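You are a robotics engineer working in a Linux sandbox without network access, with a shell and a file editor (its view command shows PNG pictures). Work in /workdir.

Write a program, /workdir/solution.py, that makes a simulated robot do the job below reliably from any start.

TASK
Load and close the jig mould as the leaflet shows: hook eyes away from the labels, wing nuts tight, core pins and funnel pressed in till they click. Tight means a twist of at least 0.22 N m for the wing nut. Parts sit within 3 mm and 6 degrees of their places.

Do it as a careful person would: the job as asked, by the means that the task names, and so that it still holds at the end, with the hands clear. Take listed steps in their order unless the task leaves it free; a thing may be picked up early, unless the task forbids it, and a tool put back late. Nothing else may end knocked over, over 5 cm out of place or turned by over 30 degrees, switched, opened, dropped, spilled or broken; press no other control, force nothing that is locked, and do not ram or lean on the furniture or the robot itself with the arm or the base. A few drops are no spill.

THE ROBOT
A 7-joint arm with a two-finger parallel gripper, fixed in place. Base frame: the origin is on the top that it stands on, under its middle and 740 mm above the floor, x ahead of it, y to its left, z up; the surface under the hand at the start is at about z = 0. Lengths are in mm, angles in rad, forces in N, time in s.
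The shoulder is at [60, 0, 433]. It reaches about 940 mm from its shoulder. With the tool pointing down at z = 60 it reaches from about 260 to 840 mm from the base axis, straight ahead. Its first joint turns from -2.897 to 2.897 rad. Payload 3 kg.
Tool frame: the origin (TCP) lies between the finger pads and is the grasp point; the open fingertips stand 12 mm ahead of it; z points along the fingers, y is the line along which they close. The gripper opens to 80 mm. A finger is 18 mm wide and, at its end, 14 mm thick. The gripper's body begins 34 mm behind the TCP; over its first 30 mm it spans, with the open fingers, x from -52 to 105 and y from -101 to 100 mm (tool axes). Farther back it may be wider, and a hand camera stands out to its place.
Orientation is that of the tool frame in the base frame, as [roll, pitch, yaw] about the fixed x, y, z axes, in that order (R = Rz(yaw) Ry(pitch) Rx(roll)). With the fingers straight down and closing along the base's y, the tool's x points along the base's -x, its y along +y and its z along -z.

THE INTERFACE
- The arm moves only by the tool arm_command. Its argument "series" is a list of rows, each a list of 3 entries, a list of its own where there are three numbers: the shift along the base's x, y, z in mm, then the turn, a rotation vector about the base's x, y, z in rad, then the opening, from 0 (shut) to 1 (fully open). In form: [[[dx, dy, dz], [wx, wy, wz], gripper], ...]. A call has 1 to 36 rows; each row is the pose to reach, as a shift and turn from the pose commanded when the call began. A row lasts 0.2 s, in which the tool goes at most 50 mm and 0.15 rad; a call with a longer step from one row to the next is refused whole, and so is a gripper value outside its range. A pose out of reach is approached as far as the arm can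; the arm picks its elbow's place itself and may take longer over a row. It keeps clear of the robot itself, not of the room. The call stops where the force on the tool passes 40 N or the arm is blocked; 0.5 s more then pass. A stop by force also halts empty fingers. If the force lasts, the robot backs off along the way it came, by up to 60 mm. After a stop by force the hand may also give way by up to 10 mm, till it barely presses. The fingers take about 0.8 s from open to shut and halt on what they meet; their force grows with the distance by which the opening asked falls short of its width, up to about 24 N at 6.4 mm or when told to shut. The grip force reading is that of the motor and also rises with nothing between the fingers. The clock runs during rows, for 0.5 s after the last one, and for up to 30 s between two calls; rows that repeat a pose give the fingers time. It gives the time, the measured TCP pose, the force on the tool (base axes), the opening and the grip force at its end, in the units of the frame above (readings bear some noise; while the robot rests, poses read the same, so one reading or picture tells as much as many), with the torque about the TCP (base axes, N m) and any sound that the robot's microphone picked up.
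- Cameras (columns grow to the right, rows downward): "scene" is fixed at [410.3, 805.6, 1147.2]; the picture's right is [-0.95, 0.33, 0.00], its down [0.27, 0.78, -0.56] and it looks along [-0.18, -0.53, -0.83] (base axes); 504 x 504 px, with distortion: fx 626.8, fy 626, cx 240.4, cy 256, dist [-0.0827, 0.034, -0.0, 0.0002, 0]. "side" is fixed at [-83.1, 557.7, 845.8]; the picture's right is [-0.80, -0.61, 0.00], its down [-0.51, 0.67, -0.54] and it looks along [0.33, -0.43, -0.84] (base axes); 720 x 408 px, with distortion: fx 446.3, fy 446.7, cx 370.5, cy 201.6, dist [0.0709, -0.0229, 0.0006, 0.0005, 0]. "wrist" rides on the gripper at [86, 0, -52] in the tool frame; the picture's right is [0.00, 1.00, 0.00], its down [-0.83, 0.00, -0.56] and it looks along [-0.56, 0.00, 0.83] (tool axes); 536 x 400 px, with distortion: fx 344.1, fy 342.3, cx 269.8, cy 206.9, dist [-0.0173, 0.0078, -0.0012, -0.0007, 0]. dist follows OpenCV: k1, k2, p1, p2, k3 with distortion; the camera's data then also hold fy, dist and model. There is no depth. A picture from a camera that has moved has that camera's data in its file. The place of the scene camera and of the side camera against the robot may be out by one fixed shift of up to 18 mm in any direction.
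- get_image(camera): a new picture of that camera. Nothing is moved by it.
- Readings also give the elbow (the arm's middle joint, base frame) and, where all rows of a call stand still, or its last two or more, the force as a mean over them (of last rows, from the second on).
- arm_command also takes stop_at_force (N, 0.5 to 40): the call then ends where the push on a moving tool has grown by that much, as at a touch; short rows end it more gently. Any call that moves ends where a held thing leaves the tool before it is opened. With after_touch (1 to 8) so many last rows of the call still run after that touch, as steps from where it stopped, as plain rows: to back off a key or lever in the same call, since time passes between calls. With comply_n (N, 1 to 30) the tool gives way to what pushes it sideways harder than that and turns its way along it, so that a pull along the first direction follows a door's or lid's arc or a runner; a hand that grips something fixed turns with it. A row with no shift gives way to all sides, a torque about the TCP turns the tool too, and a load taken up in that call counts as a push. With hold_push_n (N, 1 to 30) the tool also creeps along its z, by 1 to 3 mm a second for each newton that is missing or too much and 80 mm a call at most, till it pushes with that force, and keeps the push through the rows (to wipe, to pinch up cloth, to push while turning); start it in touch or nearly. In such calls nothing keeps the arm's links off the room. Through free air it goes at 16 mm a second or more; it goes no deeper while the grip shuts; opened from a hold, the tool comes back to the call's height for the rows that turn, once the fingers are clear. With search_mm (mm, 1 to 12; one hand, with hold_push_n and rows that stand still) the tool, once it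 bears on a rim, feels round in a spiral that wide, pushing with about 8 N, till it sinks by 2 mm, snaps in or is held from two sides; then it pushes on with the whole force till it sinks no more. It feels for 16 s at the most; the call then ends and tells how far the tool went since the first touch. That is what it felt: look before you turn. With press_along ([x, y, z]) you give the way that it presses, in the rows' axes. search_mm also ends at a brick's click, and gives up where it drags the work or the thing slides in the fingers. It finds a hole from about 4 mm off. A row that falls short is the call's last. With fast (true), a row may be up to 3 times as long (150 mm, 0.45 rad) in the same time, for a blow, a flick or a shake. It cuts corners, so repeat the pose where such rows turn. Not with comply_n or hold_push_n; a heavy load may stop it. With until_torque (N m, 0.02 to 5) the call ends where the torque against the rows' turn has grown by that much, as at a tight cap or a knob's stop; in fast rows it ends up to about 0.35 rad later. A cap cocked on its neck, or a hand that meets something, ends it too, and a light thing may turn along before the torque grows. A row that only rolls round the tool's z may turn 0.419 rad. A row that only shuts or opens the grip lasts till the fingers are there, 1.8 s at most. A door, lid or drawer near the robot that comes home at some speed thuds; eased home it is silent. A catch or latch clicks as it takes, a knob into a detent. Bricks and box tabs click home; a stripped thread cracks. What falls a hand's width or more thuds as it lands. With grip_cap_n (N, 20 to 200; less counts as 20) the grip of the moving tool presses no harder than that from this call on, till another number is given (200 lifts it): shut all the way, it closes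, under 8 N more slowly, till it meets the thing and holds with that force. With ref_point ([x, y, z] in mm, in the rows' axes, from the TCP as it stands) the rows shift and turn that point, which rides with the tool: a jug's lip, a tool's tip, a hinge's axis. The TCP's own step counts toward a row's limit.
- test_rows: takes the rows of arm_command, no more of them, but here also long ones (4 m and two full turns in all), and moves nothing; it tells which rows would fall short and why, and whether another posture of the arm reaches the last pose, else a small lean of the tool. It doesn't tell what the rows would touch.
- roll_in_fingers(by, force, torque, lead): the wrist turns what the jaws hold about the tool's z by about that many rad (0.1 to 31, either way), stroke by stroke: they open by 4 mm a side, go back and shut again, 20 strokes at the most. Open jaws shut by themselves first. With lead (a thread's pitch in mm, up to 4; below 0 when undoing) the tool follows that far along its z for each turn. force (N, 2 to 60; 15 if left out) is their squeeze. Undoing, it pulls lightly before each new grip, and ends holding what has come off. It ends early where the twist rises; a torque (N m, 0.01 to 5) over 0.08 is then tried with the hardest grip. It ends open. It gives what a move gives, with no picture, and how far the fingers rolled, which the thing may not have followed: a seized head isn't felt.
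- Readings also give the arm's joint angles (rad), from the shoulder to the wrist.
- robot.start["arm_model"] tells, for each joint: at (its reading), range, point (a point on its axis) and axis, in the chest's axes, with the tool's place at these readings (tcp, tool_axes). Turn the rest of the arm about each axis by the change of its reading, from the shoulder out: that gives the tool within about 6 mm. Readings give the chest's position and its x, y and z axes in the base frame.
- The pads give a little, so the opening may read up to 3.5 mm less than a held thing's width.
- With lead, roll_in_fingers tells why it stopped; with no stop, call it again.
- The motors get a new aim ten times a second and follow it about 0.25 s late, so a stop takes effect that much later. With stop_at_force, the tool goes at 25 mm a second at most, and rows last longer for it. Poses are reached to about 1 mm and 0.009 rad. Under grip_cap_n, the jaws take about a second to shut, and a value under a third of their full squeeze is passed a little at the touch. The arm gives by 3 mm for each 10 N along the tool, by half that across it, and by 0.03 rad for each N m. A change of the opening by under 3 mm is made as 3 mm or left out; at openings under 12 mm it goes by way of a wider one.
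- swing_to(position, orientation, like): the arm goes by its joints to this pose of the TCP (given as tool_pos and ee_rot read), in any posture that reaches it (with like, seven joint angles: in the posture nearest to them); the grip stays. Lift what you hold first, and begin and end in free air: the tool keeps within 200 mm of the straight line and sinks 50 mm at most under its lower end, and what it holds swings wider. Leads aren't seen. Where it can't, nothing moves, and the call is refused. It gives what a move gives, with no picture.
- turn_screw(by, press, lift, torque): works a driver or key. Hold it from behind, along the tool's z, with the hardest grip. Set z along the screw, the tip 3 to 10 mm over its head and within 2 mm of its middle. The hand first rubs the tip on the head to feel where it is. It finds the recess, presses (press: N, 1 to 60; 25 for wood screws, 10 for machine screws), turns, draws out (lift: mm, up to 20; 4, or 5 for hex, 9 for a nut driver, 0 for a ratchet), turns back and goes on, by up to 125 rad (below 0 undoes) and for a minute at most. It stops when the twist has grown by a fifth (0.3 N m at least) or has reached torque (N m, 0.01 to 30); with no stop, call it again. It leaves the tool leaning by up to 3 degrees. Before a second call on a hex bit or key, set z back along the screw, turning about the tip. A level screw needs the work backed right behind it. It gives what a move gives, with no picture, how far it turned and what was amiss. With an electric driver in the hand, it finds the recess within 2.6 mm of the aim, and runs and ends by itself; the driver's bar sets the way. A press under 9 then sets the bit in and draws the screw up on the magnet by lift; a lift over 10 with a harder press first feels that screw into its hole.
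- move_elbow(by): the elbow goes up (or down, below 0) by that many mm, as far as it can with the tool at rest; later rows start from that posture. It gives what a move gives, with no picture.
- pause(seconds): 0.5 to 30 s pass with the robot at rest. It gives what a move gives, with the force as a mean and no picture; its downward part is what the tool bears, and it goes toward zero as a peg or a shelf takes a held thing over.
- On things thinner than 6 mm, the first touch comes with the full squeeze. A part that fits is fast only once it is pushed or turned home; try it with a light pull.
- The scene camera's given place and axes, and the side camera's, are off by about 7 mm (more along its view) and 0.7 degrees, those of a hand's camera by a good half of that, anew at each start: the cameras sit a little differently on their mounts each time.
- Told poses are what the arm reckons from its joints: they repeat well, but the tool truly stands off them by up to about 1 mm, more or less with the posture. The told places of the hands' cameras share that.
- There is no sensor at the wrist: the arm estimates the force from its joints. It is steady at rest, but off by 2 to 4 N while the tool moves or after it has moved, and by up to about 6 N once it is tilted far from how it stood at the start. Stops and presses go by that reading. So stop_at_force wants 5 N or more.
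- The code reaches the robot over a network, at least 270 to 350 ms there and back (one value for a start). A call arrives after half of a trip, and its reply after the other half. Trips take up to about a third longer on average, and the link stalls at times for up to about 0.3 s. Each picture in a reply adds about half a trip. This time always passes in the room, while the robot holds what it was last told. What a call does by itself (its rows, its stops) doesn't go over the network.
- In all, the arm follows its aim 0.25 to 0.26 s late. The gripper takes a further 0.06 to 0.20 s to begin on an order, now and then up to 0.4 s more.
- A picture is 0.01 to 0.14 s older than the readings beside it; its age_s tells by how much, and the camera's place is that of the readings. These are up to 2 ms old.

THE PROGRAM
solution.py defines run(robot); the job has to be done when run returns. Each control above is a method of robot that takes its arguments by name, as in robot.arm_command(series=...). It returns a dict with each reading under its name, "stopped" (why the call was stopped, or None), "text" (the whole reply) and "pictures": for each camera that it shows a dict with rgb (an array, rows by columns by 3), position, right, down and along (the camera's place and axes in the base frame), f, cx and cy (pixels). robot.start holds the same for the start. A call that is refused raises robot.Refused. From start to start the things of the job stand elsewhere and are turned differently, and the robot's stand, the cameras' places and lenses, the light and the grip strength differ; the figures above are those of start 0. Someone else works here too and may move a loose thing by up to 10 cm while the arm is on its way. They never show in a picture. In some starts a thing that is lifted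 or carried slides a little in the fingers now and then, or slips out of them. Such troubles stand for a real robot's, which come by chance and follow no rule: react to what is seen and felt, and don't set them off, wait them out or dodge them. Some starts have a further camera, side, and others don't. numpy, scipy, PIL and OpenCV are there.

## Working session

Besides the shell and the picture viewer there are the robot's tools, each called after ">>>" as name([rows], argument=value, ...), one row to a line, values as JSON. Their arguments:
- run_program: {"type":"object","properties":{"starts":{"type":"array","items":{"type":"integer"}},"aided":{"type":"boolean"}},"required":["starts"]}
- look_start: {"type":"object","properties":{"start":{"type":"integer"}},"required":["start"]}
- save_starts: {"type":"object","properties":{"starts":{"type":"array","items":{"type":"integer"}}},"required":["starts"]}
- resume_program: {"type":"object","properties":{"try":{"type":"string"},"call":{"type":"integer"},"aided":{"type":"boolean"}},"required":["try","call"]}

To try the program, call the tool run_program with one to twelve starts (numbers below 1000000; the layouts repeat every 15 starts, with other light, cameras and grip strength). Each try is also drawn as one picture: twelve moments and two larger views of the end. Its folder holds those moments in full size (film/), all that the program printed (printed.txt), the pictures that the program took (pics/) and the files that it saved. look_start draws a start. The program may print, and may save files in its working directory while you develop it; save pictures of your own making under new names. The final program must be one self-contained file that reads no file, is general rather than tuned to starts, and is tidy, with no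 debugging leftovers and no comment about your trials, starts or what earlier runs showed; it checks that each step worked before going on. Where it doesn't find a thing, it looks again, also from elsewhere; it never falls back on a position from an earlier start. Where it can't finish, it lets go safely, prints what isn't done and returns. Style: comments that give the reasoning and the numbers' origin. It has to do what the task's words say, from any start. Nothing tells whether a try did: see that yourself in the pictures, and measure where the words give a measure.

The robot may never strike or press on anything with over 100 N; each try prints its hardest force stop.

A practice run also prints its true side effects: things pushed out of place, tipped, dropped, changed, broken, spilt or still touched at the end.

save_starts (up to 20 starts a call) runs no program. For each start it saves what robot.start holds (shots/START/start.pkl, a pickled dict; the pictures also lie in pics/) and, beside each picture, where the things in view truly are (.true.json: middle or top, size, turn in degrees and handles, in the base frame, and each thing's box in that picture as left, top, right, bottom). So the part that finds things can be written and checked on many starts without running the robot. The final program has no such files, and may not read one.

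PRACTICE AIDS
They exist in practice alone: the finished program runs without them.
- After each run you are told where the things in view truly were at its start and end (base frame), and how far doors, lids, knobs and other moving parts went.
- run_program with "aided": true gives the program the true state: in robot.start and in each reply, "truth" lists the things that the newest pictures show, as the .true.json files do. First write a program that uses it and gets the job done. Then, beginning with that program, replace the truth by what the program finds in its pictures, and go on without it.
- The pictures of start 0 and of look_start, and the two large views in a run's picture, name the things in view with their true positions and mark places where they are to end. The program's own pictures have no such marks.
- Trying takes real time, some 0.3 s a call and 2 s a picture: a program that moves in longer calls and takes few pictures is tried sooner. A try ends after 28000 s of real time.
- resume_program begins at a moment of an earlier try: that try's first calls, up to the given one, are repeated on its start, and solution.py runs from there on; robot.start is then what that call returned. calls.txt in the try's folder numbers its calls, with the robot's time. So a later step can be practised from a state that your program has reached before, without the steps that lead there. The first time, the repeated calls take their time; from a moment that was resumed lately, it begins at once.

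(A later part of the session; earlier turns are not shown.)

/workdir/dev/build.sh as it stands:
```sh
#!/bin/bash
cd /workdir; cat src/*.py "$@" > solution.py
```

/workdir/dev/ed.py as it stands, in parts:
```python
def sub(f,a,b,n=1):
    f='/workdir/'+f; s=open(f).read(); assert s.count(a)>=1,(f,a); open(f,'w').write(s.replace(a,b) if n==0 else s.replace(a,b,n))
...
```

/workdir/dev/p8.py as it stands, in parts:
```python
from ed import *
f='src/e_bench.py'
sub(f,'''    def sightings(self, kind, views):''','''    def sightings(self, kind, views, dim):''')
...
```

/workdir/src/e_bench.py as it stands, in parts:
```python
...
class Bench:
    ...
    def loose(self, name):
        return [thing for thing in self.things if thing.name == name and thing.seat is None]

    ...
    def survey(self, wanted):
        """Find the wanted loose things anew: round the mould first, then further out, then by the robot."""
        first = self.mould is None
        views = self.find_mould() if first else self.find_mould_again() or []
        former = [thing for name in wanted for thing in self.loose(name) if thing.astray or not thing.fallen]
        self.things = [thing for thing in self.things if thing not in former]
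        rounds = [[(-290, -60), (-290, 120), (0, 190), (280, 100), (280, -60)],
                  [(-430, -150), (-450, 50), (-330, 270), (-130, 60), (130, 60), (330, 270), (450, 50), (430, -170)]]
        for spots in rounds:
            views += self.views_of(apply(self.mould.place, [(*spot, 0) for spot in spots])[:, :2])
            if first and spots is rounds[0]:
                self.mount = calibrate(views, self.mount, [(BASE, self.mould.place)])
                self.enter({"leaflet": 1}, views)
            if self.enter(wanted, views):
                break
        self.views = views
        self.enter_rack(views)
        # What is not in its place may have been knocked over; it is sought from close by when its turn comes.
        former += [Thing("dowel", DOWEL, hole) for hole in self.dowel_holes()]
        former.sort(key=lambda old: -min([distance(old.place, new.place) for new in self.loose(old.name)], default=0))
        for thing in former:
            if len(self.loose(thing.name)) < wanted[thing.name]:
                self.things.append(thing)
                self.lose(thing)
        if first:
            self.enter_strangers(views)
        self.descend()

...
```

```bash
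cd /workdir/dev; cat > /tmp/p.py <<'E'
from ed import *
sub('e_bench.py','''        former = [thing for name in wanted for thing in self.loose(name) if thing.astray or not thing.fallen]
''','''        known = {name: count if name == "dowel" else min(count, len(self.loose(name))) for name, count in wanted.items()}
        former = [thing for name in wanted for thing in self.loose(name) if thing.astray or not thing.fallen]
''')
sub('e_bench.py','''            if len(self.loose(thing.name)) < wanted[thing.name]:
''','''            if len(self.loose(thing.name)) < known[thing.name]:
''')
E
cat ed.py; cp /tmp/p.py p_fix.py; python p_fix.py; cd ..; sed -n 245,274p src/e_bench.py; awk 'length>120{print FILENAME": "FNR}' src/*.py
```

```text
def sub(f,a,b,n=1):
    f='/workdir/'+f; s=open(f).read(); assert s.count(a)>=1,(f,a); open(f,'w').write(s.replace(a,b) if n==0 else s.replace(a,b,n))
def cut(f,a,b,new):
    f='/workdir/'+f; s=open(f).read(); i=s.index(a); j=s.index(b,i+1) if b else len(s); open(f,'w').write(s[:i]+new+s[j:])
    def survey(self, wanted):
        """Find the wanted loose things anew: round the mould first, then further out, then by the robot."""
        first = self.mould is None
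        views = self.find_mould() if first else self.find_mould_again() or []
        former = [thing for name in wanted for thing in self.loose(name) if thing.astray or not thing.fallen]
        self.things = [thing for thing in self.things if thing not in former]
        rounds = [[(-290, -60), (-290, 120), (0, 190), (280, 100), (280, -60)],
                  [(-430, -150), (-450, 50), (-330, 270), (-130, 60), (130, 60), (330, 270), (450, 50), (430, -170)]]
        for spots in rounds:
            views += self.views_of(apply(self.mould.place, [(*spot, 0) for spot in spots])[:, :2])
            if first and spots is rounds[0]:
                self.mount = calibrate(views, self.mount, [(BASE, self.mould.place)])
                self.enter({"leaflet": 1}, views)
            if self.enter(wanted, views):
                break
        self.views = views
        self.enter_rack(views)
        # What is not in its place may have been knocked over; it is sought from close by when its turn comes.
        former += [Thing("dowel", DOWEL, hole) for hole in self.dowel_holes()]
        former.sort(key=lambda old: -min([distance(old.place, new.place) for new in self.loose(old.name)], default=0))
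        for thing in former:
            if len(self.loose(thing.name)) < wanted[thing.name]:
                self.things.append(thing)
                self.lose(thing)
        if first:
            self.enter_strangers(views)
        self.descend()

    def enter_holder(self):
        """The pins wait in a row along one side of their holder, the funnel and the dowels on the other."""Traceback (most recent call last):
  File "/workdir/dev/p_fix.py", line 2, in <module>
    sub('e_bench.py','''        former = [thing for name in wanted for thing in self.loose(name) if thing.astray or not thing.fallen]
    ~~~^^^^^^^^^^^^^^^^^^^^^^^^^^^^^^^^^^^^^^^^^^^^^^^^^^^^^^^^^^^^^^^^^^^^^^^^^^^^^^^^^^^^^^^^^^^^^^^^^^^^^^^^^^^^^^^^^^^^^^^^^^^^^^
    ''','''        known = {name: count if name == "dowel" else min(count, len(self.loose(name))) for name, count in wanted.items()}
    ^^^^^^^^^^^^^^^^^^^^^^^^^^^^^^^^^^^^^^^^^^^^^^^^^^^^^^^^^^^^^^^^^^^^^^^^^^^^^^^^^^^^^^^^^^^^^^^^^^^^^^^^^^^^^^^^^^^^^^^^^^^^^^^^
            former = [thing for name in wanted for thing in self.loose(name) if thing.astray or not thing.fallen]
            ^^^^^^^^^^^^^^^^^^^^^^^^^^^^^^^^^^^^^^^^^^^^^^^^^^^^^^^^^^^^^^^^^^^^^^^^^^^^^^^^^^^^^^^^^^^^^^^^^^^^^
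    ''')
    ^^^^
  File "/workdir/dev/ed.py", line 2, in sub
    f='/workdir/'+f; s=open(f).read(); assert s.count(a)>=1,(f,a); open(f,'w').write(s.replace(a,b) if n==0 else s.replace(a,b,n))
                       ~~~~^^^
FileNotFoundError: [Errno 2] No such file or directory: '/workdir/e_bench.py'
```

```bash
cd /workdir/dev; cat > p_fix.py <<'E'
from ed import *
sub('src/e_bench.py','''        former = [thing for name in wanted for thing in self.loose(name) if thing.astray or not thing.fallen]
''','''        known = {name: len(self.loose(name)) for name in wanted} | {"dowel": wanted["dowel"]}  # those have their holes
        former = [thing for name in wanted for thing in self.loose(name) if thing.astray or not thing.fallen]
''')
sub('src/e_bench.py','''            if len(self.loose(thing.name)) < wanted[thing.name]:
''','''            if len(self.loose(thing.name)) < min(known[thing.name], wanted[thing.name]):
''')
E
python p_fix.py; cd ..; python --version; awk 'length>120{print FILENAME": "FNR}' src/*.py; dev/build.sh; diff solution.py dev/cand4.py; cp solution.py dev/cand5.py; python -c "import solution"
```

```text
Python 3.13.15
1370d1369
<         known = {name: len(self.loose(name)) for name in wanted} | {"dowel": wanted["dowel"]}  # those have their holes
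1388c1387
<             if len(self.loose(thing.name)) < min(known[thing.name], wanted[thing.name]):
---
>             if len(self.loose(thing.name)) < wanted[thing.name]:
```

>>> run_program(starts=[223], aided=true)

```text
start 223: the program ran to its end; ended at 2131 s after 1272 calls; force stops 0; side effects: none; picture: runs/056_start223/film.png
truly, at the start (base frame, mm): mould base middle [290.0, -56.0, 32.0], turned -135.0 degrees; cavity insert middle [375.0, 249.0, 9.0], turned -97.0 degrees; heavy jig hook middle [114.0, -208.0, 19.0], turned -145.0 degrees; cavity insert middle [524.0, 28.0, 9.0], turned -137.0 degrees; heavy jig hook middle [74.0, -235.0, 19.0], turned -145.0 degrees; cavity insert middle [476.0, 141.0, 9.0], turned -141.0 degrees; heavy jig hook middle [35.0, -263.0, 19.0], turned -145.0 degrees; cavity insert middle [366.0, 133.0, 9.0], turned -141.0 degrees; heavy jig hook middle [-4.0, -290.0, 19.0], turned -145.0 degrees; dowel pin middle [258.0, -376.0, 27.0], turned -155.0 degrees; dowel pin middle [215.0, -396.0, 27.0], turned -155.0 degrees; mould cover middle [400.0, -134.0, 16.0], turned -128.0 degrees; thick washer middle [492.0, 258.0, 4.0], turned -166.0 degrees; thick washer middle [547.0, 104.0, 4.0], turned -140.0 degrees; wing nut middle [534.0, 215.0, 11.0], turned -127.0 degrees; wing nut middle [710.0, 40.0, 11.0], turned 165.0 degrees
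truly, at the end (base frame, mm): mould base middle [287.0, -54.0, 32.0], turned -134.0 degrees; cavity insert middle [337.0, -3.0, 27.0], turned -134.0 degrees; heavy jig hook middle [335.0, -1.0, 35.0], turned -134.0 degrees; cavity insert middle [304.0, -36.0, 27.0], turned -134.0 degrees; heavy jig hook middle [236.0, -104.0, 35.0], turned -132.0 degrees; cavity insert middle [270.0, -71.0, 27.0], turned -133.0 degrees; heavy jig hook middle [269.0, -69.0, 35.0], turned -133.0 degrees; cavity insert middle [237.0, -106.0, 27.0], turned -134.0 degrees; heavy jig hook middle [302.0, -35.0, 35.0], turned -133.0 degrees; dowel pin middle [383.0, 10.0, 34.0], turned -168.0 degrees; dowel pin middle [226.0, -153.0, 34.0], turned 80.0 degrees; mould cover middle [287.0, -55.0, 52.0], turned -134.0 degrees; thick washer middle [351.0, 40.0, 50.0], turned 126.0 degrees; thick washer middle [194.0, -122.0, 50.0], turned -21.0 degrees; wing nut middle [351.0, 41.0, 65.0], turned 138.0 degrees; wing nut middle [194.0, -122.0, 64.0], turned 179.0 degrees
Trying again: the arm stopped in row 4: the held thing left the tool.
Trying again: the arm stopped in row 3: the held thing left the tool.
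The mould is loaded and closed.
```

```bash
cd /workdir; cmp solution.py dev/cand5.py && echo same; cat runs/056_start223/printed.txt; grep -c click runs/056_start223/calls.txt
```

```text
same
Trying again: the arm stopped in row 4: the held thing left the tool.
Trying again: the arm stopped in row 3: the held thing left the tool.
The mould is loaded and closed.
0
```

View /workdir/runs/056_start223/film.png

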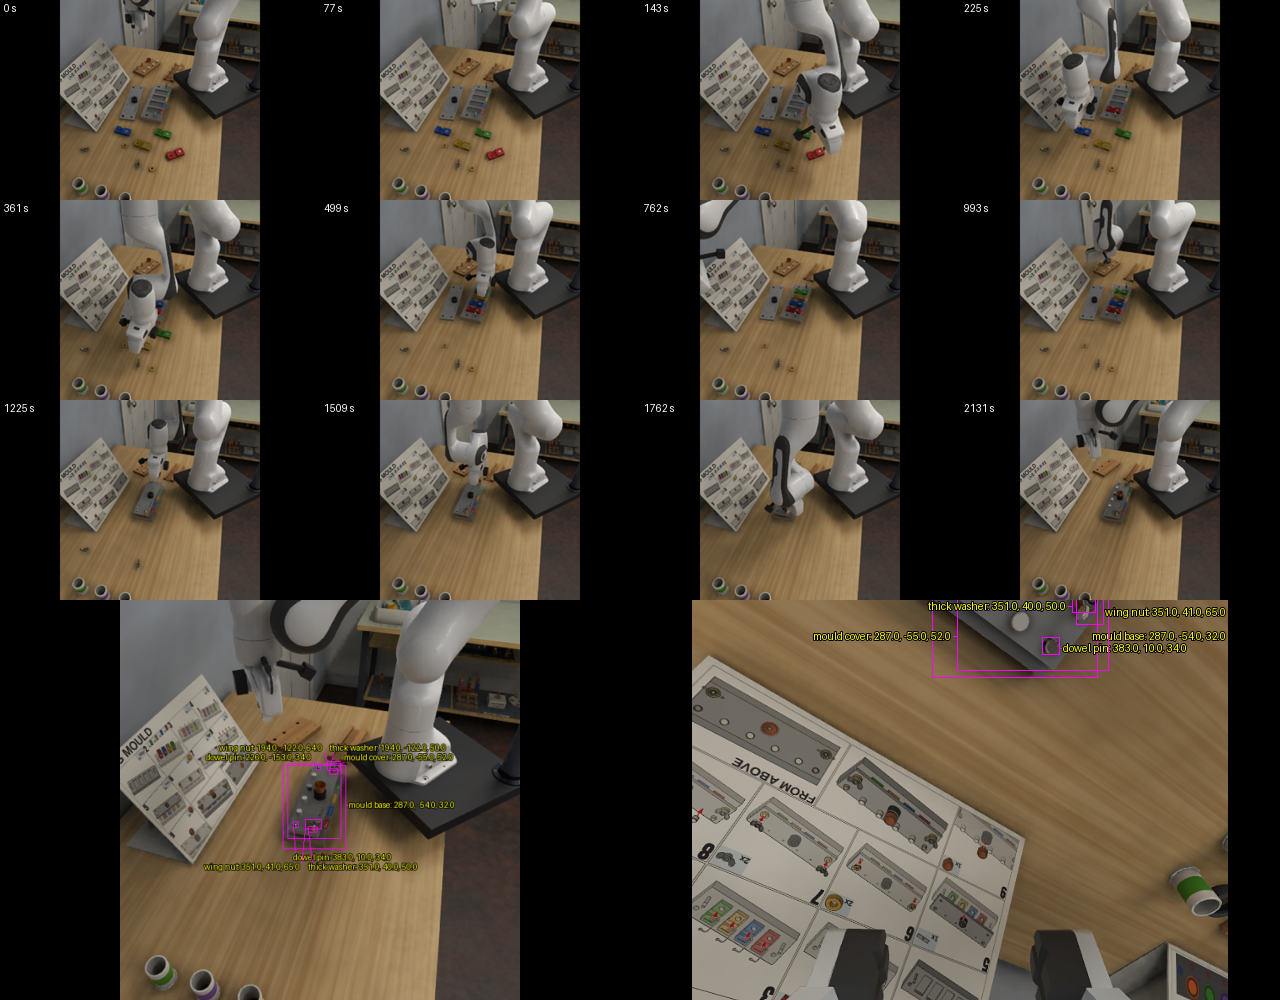

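>>> run_program(starts=[226,227,228,229,231,232,233,237,238,239])

```text
start 226: the program ran to its end; ended at 2235 s after 1332 calls; force stops 4, the hardest at 40 N; side effects: none; picture: runs/057_start226/film.png
truly, at the start (base frame, mm): mould base middle [245.0, 65.0, 32.0], turned -90.0 degrees; cavity insert middle [105.0, 227.0, 9.0], turned -86.0 degrees; heavy jig hook middle [102.0, -178.0, 19.0], turned -60.0 degrees; cavity insert middle [376.0, 261.0, 9.0], turned -106.0 degrees; heavy jig hook middle [126.0, -220.0, 19.0], turned -60.0 degrees; cavity insert middle [328.0, 361.0, 9.0], turned -87.0 degrees; heavy jig hook middle [150.0, -262.0, 19.0], turned -60.0 degrees; cavity insert middle [234.0, 242.0, 9.0], turned -93.0 degrees; heavy jig hook middle [174.0, -303.0, 19.0], turned -60.0 degrees; dowel pin middle [361.0, -151.0, 27.0], turned -90.0 degrees; dowel pin middle [361.0, -199.0, 27.0], turned -90.0 degrees; mould cover middle [388.0, 69.0, 16.0], turned -86.0 degrees; thick washer middle [217.0, 313.0, 4.0], turned -116.0 degrees; thick washer middle [136.0, 312.0, 4.0], turned -93.0 degrees; wing nut middle [345.0, 434.0, 11.0], turned -39.0 degrees; wing nut middle [431.0, 371.0, 11.0], turned -137.0 degrees
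truly, at the end (base frame, mm): mould base middle [267.0, 77.0, 32.0], turned -90.0 degrees; heavy jig hook middle [265.0, 6.0, 35.0], turned -89.0 degrees; cavity insert middle [267.0, 101.0, 27.0], turned -90.0 degrees; heavy jig hook middle [264.0, 53.0, 35.0], turned -89.0 degrees; cavity insert middle [267.0, 53.0, 27.0], turned -90.0 degrees; heavy jig hook middle [265.0, 101.0, 35.0], turned -89.0 degrees; cavity insert middle [267.0, 5.0, 27.0], turned -90.0 degrees; heavy jig hook middle [265.0, 148.0, 35.0], turned -92.0 degrees; dowel pin middle [291.0, -36.0, 34.0], turned 124.0 degrees; dowel pin middle [291.0, 189.0, 34.0], turned 145.0 degrees; mould cover middle [268.0, 77.0, 52.0], turned -90.0 degrees; thick washer middle [247.0, 190.0, 50.0], turned -5.0 degrees; thick washer middle [246.0, -36.0, 50.0], turned -23.0 degrees; wing nut middle [247.0, -36.0, 64.0], turned -76.0 degrees; wing nut middle [247.0, 190.0, 65.0], turned 23.0 degrees; core pin middle [291.0, 10.0, 49.0], turned -67.0 degrees
Trying again: the hook is not where it was.
Trying again: the arm stopped in row 4: the held thing left the tool.
Trying again: the arm stopped in row 4: the held thing left the tool.
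Trying again: the arm stopped in row 18: the held thing left the tool.
The mould is loaded and closed.

start 227: the program ran to its end; ended at 1881 s after 1141 calls; force stops 0; side effects: none; picture: runs/057_start227/film.png
truly, at the start (base frame, mm): mould base middle [290.0, -56.0, 32.0], turned -135.0 degrees; cavity insert middle [312.0, 174.0, 9.0], turned -152.0 degrees; heavy jig hook middle [205.0, -223.0, 19.0], turned -135.0 degrees; cavity insert middle [516.0, 19.0, 9.0], turned -152.0 degrees; heavy jig hook middle [171.0, -257.0, 19.0], turned -135.0 degrees; cavity insert middle [503.0, 131.0, 9.0], turned -144.0 degrees; heavy jig hook middle [137.0, -291.0, 19.0], turned -135.0 degrees; cavity insert middle [281.0, 100.0, 9.0], turned -157.0 degrees; heavy jig hook middle [103.0, -325.0, 19.0], turned -135.0 degrees; dowel pin middle [285.0, -345.0, 27.0], turned -122.0 degrees; dowel pin middle [259.0, -386.0, 27.0], turned -122.0 degrees; mould cover middle [399.0, -150.0, 16.0], turned -127.0 degrees; thick washer middle [391.0, 232.0, 4.0], turned -106.0 degrees; thick washer middle [550.0, 234.0, 4.0], turned -167.0 degrees; wing nut middle [593.0, 106.0, 11.0], turned -77.0 degrees; wing nut middle [609.0, 221.0, 11.0], turned -131.0 degrees
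truly, at the end (base frame, mm): mould base middle [287.0, -53.0, 32.0], turned -136.0 degrees; cavity insert middle [339.0, -3.0, 27.0], turned -136.0 degrees; heavy jig hook middle [337.0, -1.0, 35.0], turned -136.0 degrees; cavity insert middle [305.0, -36.0, 27.0], turned -136.0 degrees; heavy jig hook middle [302.0, -33.0, 35.0], turned -135.0 degrees; cavity insert middle [270.0, -70.0, 27.0], turned -136.0 degrees; heavy jig hook middle [267.0, -66.0, 35.0], turned -135.0 degrees; cavity insert middle [235.0, -103.0, 27.0], turned -136.0 degrees; heavy jig hook middle [233.0, -100.0, 35.0], turned -135.0 degrees; dowel pin middle [223.0, -149.0, 34.0], turned 78.0 degrees; dowel pin middle [386.0, 8.0, 34.0], turned -102.0 degrees; mould cover middle [287.0, -54.0, 52.0], turned -136.0 degrees; thick washer middle [192.0, -117.0, 50.0], turned -23.0 degrees; thick washer middle [355.0, 40.0, 50.0], turned 124.0 degrees; wing nut middle [192.0, -117.0, 64.0], turned 39.0 degrees; wing nut middle [355.0, 40.0, 65.0], turned 133.0 degrees
Trying again: the wing nut is not where it was.
The mould is loaded and closed.

start 228: the program ran to its end; ended at 1884 s after 1115 calls; force stops 1, the hardest at 40 N; side effects: none; picture: runs/057_start228/film.png
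truly, at the start (base frame, mm): mould base middle [290.0, -57.0, 32.0], turned -135.0 degrees; cavity insert middle [310.0, 167.0, 9.0], turned -152.0 degrees; heavy jig hook middle [76.0, -175.0, 19.0], turned -117.0 degrees; cavity insert middle [493.0, 43.0, 9.0], turned -124.0 degrees; heavy jig hook middle [54.0, -218.0, 19.0], turned -117.0 degrees; cavity insert middle [511.0, 135.0, 9.0], turned -124.0 degrees; heavy jig hook middle [32.0, -261.0, 19.0], turned -117.0 degrees; cavity insert middle [398.0, 111.0, 9.0], turned -158.0 degrees; heavy jig hook middle [10.0, -303.0, 19.0], turned -117.0 degrees; dowel pin middle [277.0, -299.0, 27.0], turned -111.0 degrees; dowel pin middle [259.0, -344.0, 27.0], turned -111.0 degrees; mould cover middle [454.0, -158.0, 16.0], turned -134.0 degrees; thick washer middle [413.0, 287.0, 4.0], turned -149.0 degrees; thick washer middle [480.0, 225.0, 4.0], turned -124.0 degrees; wing nut middle [611.0, 18.0, 11.0], turned -127.0 degrees; wing nut middle [656.0, 62.0, 11.0], turned -135.0 degrees
truly, at the end (base frame, mm): mould base middle [288.0, -57.0, 32.0], turned -135.0 degrees; cavity insert middle [339.0, -5.0, 27.0], turned -134.0 degrees; heavy jig hook middle [268.0, -71.0, 35.0], turned -134.0 degrees; cavity insert middle [305.0, -39.0, 27.0], turned -135.0 degrees; heavy jig hook middle [236.0, -104.0, 35.0], turned -134.0 degrees; cavity insert middle [271.0, -74.0, 27.0], turned -135.0 degrees; heavy jig hook middle [336.0, -4.0, 35.0], turned -135.0 degrees; cavity insert middle [238.0, -108.0, 27.0], turned -135.0 degrees; heavy jig hook middle [302.0, -37.0, 35.0], turned -134.0 degrees; dowel pin middle [226.0, -154.0, 34.0], turned 67.0 degrees; dowel pin middle [385.0, 7.0, 34.0], turned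 -80.0 degrees; mould cover middle [289.0, -57.0, 52.0], turned -135.0 degrees; thick washer middle [195.0, -123.0, 50.0], turned -69.0 degrees; thick washer middle [353.0, 37.0, 50.0], turned 157.0 degrees; wing nut middle [195.0, -123.0, 64.0], turned -130.0 degrees; wing nut middle [354.0, 38.0, 64.0], turned 118.0 degrees
Trying again: the arm stopped in row 4: the held thing left the tool.
The mould is loaded and closed.

start 229: the program ran to its end; ended at 1872 s after 1138 calls; force stops 0; side effects: none; picture: runs/057_start229/film.png
truly, at the start (base frame, mm): mould base middle [245.0, 65.0, 32.0], turned -90.0 degrees; cavity insert middle [100.0, 276.0, 9.0], turned -113.0 degrees; heavy jig hook middle [224.0, -165.0, 19.0], turned -104.0 degrees; cavity insert middle [315.0, 228.0, 9.0], turned -92.0 degrees; heavy jig hook middle [212.0, -212.0, 19.0], turned -104.0 degrees; cavity insert middle [259.0, 352.0, 9.0], turned -104.0 degrees; heavy jig hook middle [201.0, -258.0, 19.0], turned -104.0 degrees; cavity insert middle [204.0, 260.0, 9.0], turned -90.0 degrees; heavy jig hook middle [190.0, -305.0, 19.0], turned -104.0 degrees; dowel pin middle [422.0, -194.0, 27.0], turned -118.0 degrees; dowel pin middle [399.0, -236.0, 27.0], turned -118.0 degrees; mould cover middle [358.0, 60.0, 16.0], turned -88.0 degrees; thick washer middle [104.0, 431.0, 4.0], turned -87.0 degrees; thick washer middle [381.0, 349.0, 4.0], turned -110.0 degrees; wing nut middle [290.0, 476.0, 11.0], turned -38.0 degrees; wing nut middle [470.0, 388.0, 11.0], turned -144.0 degrees
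truly, at the end (base frame, mm): mould base middle [259.0, 74.0, 32.0], turned -92.0 degrees; cavity insert middle [262.0, 146.0, 27.0], turned -92.0 degrees; heavy jig hook middle [260.0, 146.0, 35.0], turned -92.0 degrees; cavity insert middle [260.0, 98.0, 27.0], turned -92.0 degrees; heavy jig hook middle [255.0, 51.0, 35.0], turned -92.0 degrees; cavity insert middle [258.0, 50.0, 27.0], turned -92.0 degrees; heavy jig hook middle [257.0, 98.0, 35.0], turned -91.0 degrees; cavity insert middle [256.0, 2.0, 27.0], turned -92.0 degrees; heavy jig hook middle [253.0, 4.0, 35.0], turned -92.0 degrees; dowel pin middle [279.0, -40.0, 34.0], turned 54.0 degrees; dowel pin middle [288.0, 186.0, 34.0], turned 122.0 degrees; mould cover middle [260.0, 75.0, 52.0], turned -92.0 degrees; thick washer middle [244.0, 187.0, 50.0], turned 20.0 degrees; thick washer middle [235.0, -38.0, 50.0], turned 45.0 degrees; wing nut middle [243.0, 188.0, 65.0], turned 22.0 degrees; wing nut middle [235.0, -38.0, 64.0], turned -123.0 degrees
Trying again: the washer is not where it was.
The mould is loaded and closed.

start 231: the program ran to its end; ended at 1628 s after 1019 calls; force stops 2, the hardest at 40 N; side effects: none; picture: runs/057_start231/film.png
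truly, at the start (base frame, mm): mould base middle [245.0, -335.0, 32.0], turned -90.0 degrees; cavity insert middle [185.0, -48.0, 9.0], turned -91.0 degrees; heavy jig hook middle [91.0, -550.0, 19.0], turned -78.0 degrees; cavity insert middle [415.0, -170.0, 9.0], turned -117.0 degrees; heavy jig hook middle [101.0, -597.0, 19.0], turned -78.0 degrees; cavity insert middle [358.0, -60.0, 9.0], turned -56.0 degrees; heavy jig hook middle [111.0, -644.0, 19.0], turned -78.0 degrees; cavity insert middle [269.0, -163.0, 9.0], turned -95.0 degrees; heavy jig hook middle [121.0, -691.0, 19.0], turned -78.0 degrees; dowel pin middle [452.0, -564.0, 27.0], turned -117.0 degrees; dowel pin middle [430.0, -607.0, 27.0], turned -117.0 degrees; mould cover middle [439.0, -348.0, 16.0], turned -90.0 degrees; thick washer middle [280.0, -92.0, 4.0], turned -57.0 degrees; thick washer middle [216.0, 30.0, 4.0], turned -123.0 degrees; wing nut middle [298.0, 53.0, 11.0], turned -93.0 degrees; wing nut middle [272.0, -39.0, 11.0], turned -155.0 degrees
truly, at the end (base frame, mm): mould base middle [245.0, -335.0, 32.0], turned -90.0 degrees; cavity insert middle [246.0, -263.0, 27.0], turned -91.0 degrees; heavy jig hook middle [243.0, -263.0, 35.0], turned -90.0 degrees; cavity insert middle [246.0, -311.0, 27.0], turned -91.0 degrees; heavy jig hook middle [243.0, -311.0, 35.0], turned -91.0 degrees; cavity insert middle [245.0, -359.0, 27.0], turned -90.0 degrees; heavy jig hook middle [243.0, -359.0, 35.0], turned -90.0 degrees; cavity insert middle [245.0, -407.0, 27.0], turned -91.0 degrees; heavy jig hook middle [243.0, -407.0, 35.0], turned -90.0 degrees; dowel pin middle [268.0, -448.0, 34.0], turned -98.0 degrees; dowel pin middle [270.0, -222.0, 34.0], turned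 -53.0 degrees; mould cover middle [245.0, -335.0, 52.0], turned -91.0 degrees; thick washer middle [226.0, -222.0, 50.0], turned -25.0 degrees; thick washer middle [224.0, -448.0, 50.0], turned 77.0 degrees; wing nut middle [224.0, -448.0, 64.0], turned -109.0 degrees; wing nut middle [226.0, -222.0, 65.0], turned 180.0 degrees
The mould is loaded and closed.

start 232: the program ran to its end; ended at 1824 s after 1105 calls; force stops 0; side effects: none; picture: runs/057_start232/film.png
truly, at the start (base frame, mm): mould base middle [245.0, -335.0, 32.0], turned -90.0 degrees; cavity insert middle [182.0, -32.0, 9.0], turned -95.0 degrees; heavy jig hook middle [93.0, -539.0, 19.0], turned -64.0 degrees; cavity insert middle [391.0, -113.0, 9.0], turned -81.0 degrees; heavy jig hook middle [114.0, -582.0, 19.0], turned -64.0 degrees; cavity insert middle [345.0, -49.0, 9.0], turned -84.0 degrees; heavy jig hook middle [135.0, -625.0, 19.0], turned -64.0 degrees; cavity insert middle [92.0, -219.0, 9.0], turned -69.0 degrees; heavy jig hook middle [157.0, -668.0, 19.0], turned -64.0 degrees; dowel pin middle [372.0, -569.0, 27.0], turned -57.0 degrees; dowel pin middle [398.0, -610.0, 27.0], turned -57.0 degrees; mould cover middle [415.0, -333.0, 16.0], turned -80.0 degrees; thick washer middle [263.0, -92.0, 4.0], turned -66.0 degrees; thick washer middle [258.0, -6.0, 4.0], turned -88.0 degrees; wing nut middle [233.0, 77.0, 11.0], turned -47.0 degrees; wing nut middle [392.0, 68.0, 11.0], turned -155.0 degrees
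truly, at the end (base frame, mm): mould base middle [245.0, -335.0, 32.0], turned -90.0 degrees; cavity insert middle [246.0, -263.0, 27.0], turned -90.0 degrees; heavy jig hook middle [242.0, -407.0, 35.0], turned -90.0 degrees; cavity insert middle [246.0, -311.0, 27.0], turned -91.0 degrees; heavy jig hook middle [242.0, -359.0, 35.0], turned -90.0 degrees; cavity insert middle [245.0, -360.0, 27.0], turned -90.0 degrees; heavy jig hook middle [244.0, -311.0, 35.0], turned -92.0 degrees; cavity insert middle [245.0, -408.0, 27.0], turned -90.0 degrees; heavy jig hook middle [244.0, -263.0, 35.0], turned -90.0 degrees; dowel pin middle [271.0, -223.0, 34.0], turned 10.0 degrees; dowel pin middle [269.0, -449.0, 34.0], turned 11.0 degrees; mould cover middle [246.0, -336.0, 52.0], turned -91.0 degrees; thick washer middle [225.0, -448.0, 50.0], turned 136.0 degrees; thick washer middle [227.0, -222.0, 50.0], turned -88.0 degrees; wing nut middle [225.0, -448.0, 64.0], turned 80.0 degrees; wing nut middle [226.0, -222.0, 65.0], turned -7.0 degrees
Trying again: the arm stopped in row 4: the held thing left the tool.
Trying again: the arm stopped in row 4: the held thing left the tool.
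The mould is loaded and closed.

start 233: the program ran to its end; ended at 2480 s after 1441 calls; force stops 1, the hardest at 40 N; side effects: none; picture: runs/057_start233/film.png
truly, at the start (base frame, mm): mould base middle [245.0, 65.0, 32.0], turned -90.0 degrees; cavity insert middle [158.0, 345.0, 9.0], turned -82.0 degrees; heavy jig hook middle [189.0, -125.0, 19.0], turned -82.0 degrees; cavity insert middle [423.0, 246.0, 9.0], turned -79.0 degrees; heavy jig hook middle [195.0, -172.0, 19.0], turned -82.0 degrees; cavity insert middle [381.0, 331.0, 9.0], turned -105.0 degrees; heavy jig hook middle [202.0, -220.0, 19.0], turned -82.0 degrees; cavity insert middle [314.0, 233.0, 9.0], turned -96.0 degrees; heavy jig hook middle [209.0, -267.0, 19.0], turned -82.0 degrees; dowel pin middle [439.0, -187.0, 27.0], turned -117.0 degrees; dowel pin middle [417.0, -230.0, 27.0], turned -117.0 degrees; mould cover middle [360.0, 35.0, 16.0], turned -88.0 degrees; thick washer middle [181.0, 422.0, 4.0], turned -89.0 degrees; thick washer middle [244.0, 422.0, 4.0], turned -86.0 degrees; wing nut middle [297.0, 416.0, 11.0], turned -109.0 degrees; wing nut middle [492.0, 347.0, 11.0], turned -121.0 degrees
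truly, at the end (base frame, mm): mould base middle [267.0, 75.0, 32.0], turned -94.0 degrees; cavity insert middle [272.0, 148.0, 27.0], turned -94.0 degrees; heavy jig hook middle [258.0, 5.0, 35.0], turned -94.0 degrees; cavity insert middle [268.0, 100.0, 27.0], turned -94.0 degrees; heavy jig hook middle [270.0, 147.0, 35.0], turned -95.0 degrees; cavity insert middle [264.0, 52.0, 27.0], turned -94.0 degrees; heavy jig hook middle [265.0, 100.0, 35.0], turned -93.0 degrees; cavity insert middle [261.0, 4.0, 27.0], turned -94.0 degrees; heavy jig hook middle [261.0, 53.0, 35.0], turned -93.0 degrees; dowel pin middle [283.0, -39.0, 34.0], turned 78.0 degrees; dowel pin middle [299.0, 186.0, 34.0], turned 30.0 degrees; mould cover middle [268.0, 76.0, 52.0], turned -94.0 degrees; thick washer middle [255.0, 190.0, 50.0], turned 61.0 degrees; thick washer middle [239.0, -36.0, 50.0], turned 63.0 degrees; wing nut middle [255.0, 189.0, 65.0], turned 20.0 degrees; wing nut middle [238.0, -36.0, 64.0], turned -151.0 degrees
Trying again: the arm stopped in row 3: the held thing left the tool.
Trying again: the arm stopped in row 5: the held thing left the tool.
Trying again: the arm stopped in row 8: the held thing left the tool.
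Trying again: the wing nut is not where it was.
Trying again: the arm stopped in row 14: the held thing left the tool.
Trying again: the arm stopped in row 16: the held thing left the tool.
The mould is loaded and closed.

start 237: the program ran to its end; ended at 1726 s after 1054 calls; force stops 2, the hardest at 40 N; side effects: none; picture: runs/057_start237/film.png
truly, at the start (base frame, mm): mould base middle [245.0, 65.0, 32.0], turned -90.0 degrees; cavity insert middle [229.0, 354.0, 9.0], turned -84.0 degrees; heavy jig hook middle [206.0, -180.0, 19.0], turned -98.0 degrees; cavity insert middle [462.0, 222.0, 9.0], turned -119.0 degrees; heavy jig hook middle [199.0, -227.0, 19.0], turned -98.0 degrees; cavity insert middle [323.0, 268.0, 9.0], turned -86.0 degrees; heavy jig hook middle [193.0, -275.0, 19.0], turned -98.0 degrees; cavity insert middle [225.0, 280.0, 9.0], turned -112.0 degrees; heavy jig hook middle [187.0, -322.0, 19.0], turned -98.0 degrees; dowel pin middle [459.0, -155.0, 27.0], turned -99.0 degrees; dowel pin middle [451.0, -202.0, 27.0], turned -99.0 degrees; mould cover middle [409.0, 36.0, 16.0], turned -110.0 degrees; thick washer middle [153.0, 383.0, 4.0], turned -61.0 degrees; thick washer middle [230.0, 453.0, 4.0], turned -99.0 degrees; wing nut middle [421.0, 356.0, 11.0], turned -91.0 degrees; wing nut middle [337.0, 387.0, 11.0], turned -88.0 degrees
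truly, at the end (base frame, mm): mould base middle [246.0, 65.0, 32.0], turned -91.0 degrees; cavity insert middle [247.0, 138.0, 27.0], turned -91.0 degrees; heavy jig hook middle [242.0, 137.0, 35.0], turned -89.0 degrees; cavity insert middle [246.0, 90.0, 27.0], turned -90.0 degrees; heavy jig hook middle [242.0, 90.0, 35.0], turned -88.0 degrees; cavity insert middle [245.0, 41.0, 27.0], turned -91.0 degrees; heavy jig hook middle [242.0, -6.0, 35.0], turned -91.0 degrees; cavity insert middle [246.0, -6.0, 27.0], turned -91.0 degrees; heavy jig hook middle [241.0, 42.0, 35.0], turned -90.0 degrees; dowel pin middle [269.0, -48.0, 34.0], turned 102.0 degrees; dowel pin middle [271.0, 178.0, 34.0], turned 123.0 degrees; mould cover middle [247.0, 65.0, 52.0], turned -90.0 degrees; thick washer middle [225.0, -48.0, 50.0], turned 56.0 degrees; thick washer middle [227.0, 178.0, 50.0], turned 19.0 degrees; wing nut middle [225.0, -48.0, 64.0], turned -102.0 degrees; wing nut middle [227.0, 178.0, 65.0], turned 13.0 degrees
The mould is loaded and closed.

start 238: the program ran to its end; ended at 2107 s after 1305 calls; force stops 0; side effects: none; picture: runs/057_start238/film.png
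truly, at the start (base frame, mm): mould base middle [290.0, -56.0, 32.0], turned -135.0 degrees; cavity insert middle [375.0, 249.0, 9.0], turned -97.0 degrees; heavy jig hook middle [114.0, -208.0, 19.0], turned -145.0 degrees; cavity insert middle [524.0, 28.0, 9.0], turned -137.0 degrees; heavy jig hook middle [74.0, -235.0, 19.0], turned -145.0 degrees; cavity insert middle [476.0, 141.0, 9.0], turned -141.0 degrees; heavy jig hook middle [35.0, -263.0, 19.0], turned -145.0 degrees; cavity insert middle [366.0, 133.0, 9.0], turned -141.0 degrees; heavy jig hook middle [-4.0, -290.0, 19.0], turned -145.0 degrees; dowel pin middle [258.0, -376.0, 27.0], turned -155.0 degrees; dowel pin middle [215.0, -396.0, 27.0], turned -155.0 degrees; mould cover middle [400.0, -134.0, 16.0], turned -128.0 degrees; thick washer middle [492.0, 258.0, 4.0], turned -166.0 degrees; thick washer middle [547.0, 104.0, 4.0], turned -140.0 degrees; wing nut middle [534.0, 215.0, 11.0], turned -127.0 degrees; wing nut middle [710.0, 40.0, 11.0], turned 165.0 degrees
truly, at the end (base frame, mm): mould base middle [288.0, -51.0, 32.0], turned -136.0 degrees; cavity insert middle [341.0, -2.0, 27.0], turned -136.0 degrees; heavy jig hook middle [339.0, 0.0, 35.0], turned -137.0 degrees; cavity insert middle [306.0, -34.0, 27.0], turned -136.0 degrees; heavy jig hook middle [304.0, -32.0, 35.0], turned -136.0 degrees; cavity insert middle [271.0, -68.0, 27.0], turned -135.0 degrees; heavy jig hook middle [269.0, -65.0, 35.0], turned -136.0 degrees; cavity insert middle [236.0, -101.0, 27.0], turned -136.0 degrees; heavy jig hook middle [235.0, -99.0, 35.0], turned -136.0 degrees; dowel pin middle [387.0, 9.0, 34.0], turned -170.0 degrees; dowel pin middle [224.0, -147.0, 34.0], turned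 46.0 degrees; mould cover middle [289.0, -52.0, 52.0], turned -136.0 degrees; thick washer middle [356.0, 41.0, 50.0], turned 125.0 degrees; thick washer middle [193.0, -115.0, 50.0], turned -24.0 degrees; wing nut middle [356.0, 41.0, 65.0], turned 134.0 degrees; wing nut middle [193.0, -115.0, 64.0], turned -154.0 degrees
Trying again: the arm stopped in row 6: the held thing left the tool.
Trying again: the core pin is not where it was.
Trying again: the arm stopped in row 4: the arm was blocked.
The mould is loaded and closed.

start 239: the program ran to its end; ended at 1732 s after 1050 calls; force stops 1, the hardest at 40 N; side effects: none; picture: runs/057_start239/film.png
truly, at the start (base frame, mm): mould base middle [290.0, -57.0, 32.0], turned -135.0 degrees; cavity insert middle [314.0, 190.0, 9.0], turned -145.0 degrees; heavy jig hook middle [134.0, -251.0, 19.0], turned -124.0 degrees; cavity insert middle [544.0, 5.0, 9.0], turned -131.0 degrees; heavy jig hook middle [107.0, -291.0, 19.0], turned -124.0 degrees; cavity insert middle [542.0, 115.0, 9.0], turned -133.0 degrees; heavy jig hook middle [80.0, -330.0, 19.0], turned -124.0 degrees; cavity insert middle [388.0, 113.0, 9.0], turned -125.0 degrees; heavy jig hook middle [53.0, -370.0, 19.0], turned -124.0 degrees; dowel pin middle [327.0, -294.0, 27.0], turned -124.0 degrees; dowel pin middle [300.0, -335.0, 27.0], turned -124.0 degrees; mould cover middle [443.0, -161.0, 16.0], turned -127.0 degrees; thick washer middle [362.0, 254.0, 4.0], turned -103.0 degrees; thick washer middle [538.0, 188.0, 4.0], turned -121.0 degrees; wing nut middle [670.0, 6.0, 11.0], turned -153.0 degrees; wing nut middle [584.0, 166.0, 11.0], turned -160.0 degrees
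truly, at the end (base frame, mm): mould base middle [289.0, -55.0, 32.0], turned -132.0 degrees; cavity insert middle [337.0, -1.0, 27.0], turned -132.0 degrees; heavy jig hook middle [334.0, 0.0, 35.0], turned -132.0 degrees; cavity insert middle [306.0, -37.0, 27.0], turned -132.0 degrees; heavy jig hook middle [303.0, -35.0, 35.0], turned -131.0 degrees; cavity insert middle [274.0, -73.0, 27.0], turned -132.0 degrees; heavy jig hook middle [240.0, -107.0, 35.0], turned -132.0 degrees; heavy jig hook middle [271.0, -70.0, 35.0], turned -132.0 degrees; dowel pin middle [232.0, -156.0, 34.0], turned 60.0 degrees; dowel pin middle [383.0, 13.0, 34.0], turned -98.0 degrees; mould cover middle [290.0, -56.0, 52.0], turned -132.0 degrees; thick washer middle [350.0, 42.0, 50.0], turned 159.0 degrees; thick washer middle [198.0, -126.0, 50.0], turned 26.0 degrees; wing nut middle [199.0, -126.0, 64.0], turned -97.0 degrees; wing nut middle [350.0, 42.0, 64.0], turned 115.0 degrees; core pin middle [295.0, -85.0, 49.0], turned 59.0 degrees
The mould is loaded and closed.
```

```bash
cd /workdir; cmp solution.py dev/cand5.py && cmp solution.py runs/057_start226/solution.py && echo same; ls runs/057_start226 runs/057_start226/film; tail -45 runs/057_start226/calls.txt | cut -c1-220; sed -n 276,298p src/g_job.py; sed -n 384,441p src/g_job.py; ls dev/t6*.py
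```

```text
same
runs/057_start226:
calls.txt
film
film.png
pics
printed.txt
solution.py

runs/057_start226/film:
00_0s.png
01_76s.png
02_129s.png
03_203s.png
04_316s.png
05_484s.png
06_792s.png
07_975s.png
08_1204s.png
09_1491s.png
10_1839s.png
11_2235s.png
1288 2157.9 s arm_command
1289 2159.5 s arm_command
1290 2159.9 s test_rows
1291 2160.9 s arm_command
1292 2161.3 s get_image
1293 2161.8 s test_rows
1294 2164.1 s arm_command
1295 2164.4 s get_image
1296 2165.0 s test_rows
1297 2167.2 s arm_command
1298 2167.6 s get_image
1299 2176.9 s test_rows
1300 2182.2 s arm_command
1301 2182.5 s test_rows
1302 2183.8 s arm_command
1303 2184.1 s get_image
1304 2186.0 s arm_command
1305 2186.4 s get_image
1306 2187.9 s arm_command
1307 2190.9 s arm_command
1308 2193.4 s arm_command
1309 2194.8 s arm_command
1310 2196.3 s arm_command
1311 2197.9 s arm_command
1312 2198.3 s test_rows
1313 2203.6 s arm_command
1314 2204.9 s arm_command
1315 2205.2 s test_rows
1316 2205.6 s get_image
1317 2207.7 s arm_command
1318 2208.7 s arm_command
1319 2209.1 s get_image
1320 2213.1 s arm_command
1321 2216.6 s arm_command
1322 2218.3 s arm_command
1323 2219.7 s arm_command
1324 2221.4 s arm_command
1325 2222.8 s arm_command
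1326 2223.9 s test_rows
1327 2227.1 s arm_command
1328 2228.5 s swing_to
1329 2228.8 s test_rows
1330 2232.1 s arm_command
1331 2232.5 s test_rows
1332 2234.9 s arm_command
    def put_snap(self, seat):
        arm, hands, thing = self.arm, self.hands, self.bench.held
        entry = ENTRY[thing.shape]
        seat = hands.bring(seat, entry + 4)
        arm.lower(arm.height - entry - 7)
        arm.press(20, 5, search_mm=4)
        arm.press(18, 4)
        if hands.above(seat) > (3 if arm.clicked else entry - 1.5):
            raise Trouble(f"the {thing.name} does not go into its hole")
        hands.let_go(seat, 12)

    def settle_snap(self, thing):
        """If it has not clicked in the fingers, or was let fall into its hole, the fingertips press it on."""
        for force in (28, 30):
            if not self.arm.clicked or thing.trials:
                proud = self.push_home(thing, (0, 0, thing.shape.top), 12 if thing.shape is FUNNEL else 0, force)
                if self.arm.clicked and abs(proud) < 3:
                    return
        if not self.arm.clicked or thing.trials:
            raise Trouble(f"the {thing.name} did not click home")

    # --- screwing the wing nuts down

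    def leave_nut(self, nut, first_yaw):
        """Open the hand after a stroke. Gives the twist that it bore: the reading's error stays while the arm rests."""
        arm = self.arm
        sunk = self.stroke(first_yaw) * PITCH / (2 * PI)
        self.seat_nut(nut, nut.place[2, 3] - sunk, yaw_of(arm.place) + PI / 2 * (arm.width > 26))
        twist = arm.reading["torque"][2]
        arm.grip(50)
        return twist - arm.reading["torque"][2]

    def screw(self, end, tight):
        """Screw the nut on that stud down, till it is tight or only till it is 1.2 mm over its washer."""
        nut = min(self.bench.seated("wing nut"), key=lambda nut: abs(nut.seat[0, 3] - end))
        self.go_to_nut(nut)
        low, high = yaw_of(self.arm.place) + np.array(self.wrist_range())
        if high - low < 1.7:
            raise Trouble("no room to turn the wing nut")
        resisted = False
        for _ in range(20):
            over = self.measure_nut(nut)
            due = (over - (0.2 if tight else 1.2)) * 2 * PI / PITCH
            if due < 1.5 or (resisted and over < 2):
                break
            resisted = self.run_down(nut, due, low, high)
        else:
            raise Trouble("the wing nut does not go down")
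        if tight:
            self.tighten(nut, low, high)

    def run_down(self, nut, due, low, high):
        """Turn the nut by that angle in up to four strokes. Tells whether it began to resist."""
        for _ in range(4):
            angle, first_yaw = min(self.take_nut(nut, low, high, PI / 2), due, 5), yaw_of(self.arm.place)
            resisted = self.twist(-angle, 0.3, until_torque=0.45)
            self.leave_nut(nut, first_yaw)
            due -= angle
            if due < 0.6 or resisted:
                break
        return resisted

    def tighten(self, nut, low, high):
        """Turn till the twist rises, then on in small steps: a stop takes the load off, so it is read between them.

        The twist is read to about 0.08 N m, so 0.45 leaves a wide margin over the 0.22 that are asked.
        At over 1 N m the whole mould would turn on the table.
        """
        arm = self.arm
        for _ in range(12):
            room = self.take_nut(nut, low, high, PI if high - low > 4 else PI / 2)
            first_yaw, slack = yaw_of(arm.place), arm.reading["torque"][2]
            if self.twist(-min(room - 0.3, 3.5), 0.1, until_torque=0.4):
                while arm.reading["torque"][2] - slack < 0.7 and self.stroke(first_yaw) < room - 0.05:
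                    if self.twist(-0.08, 0.08) or "out of reach" in arm.reading["text"]:
                        break
            borne = self.leave_nut(nut, first_yaw)
            if self.measure_nut(nut) < 1.5 and borne > 0.45:
                return
        raise Trouble("the wing nut does not get tight")

dev/t6.py
dev/t60.py
dev/t61.py
dev/t62.py
dev/t63.py
dev/t64.py
dev/t65.py
dev/t66.py
```

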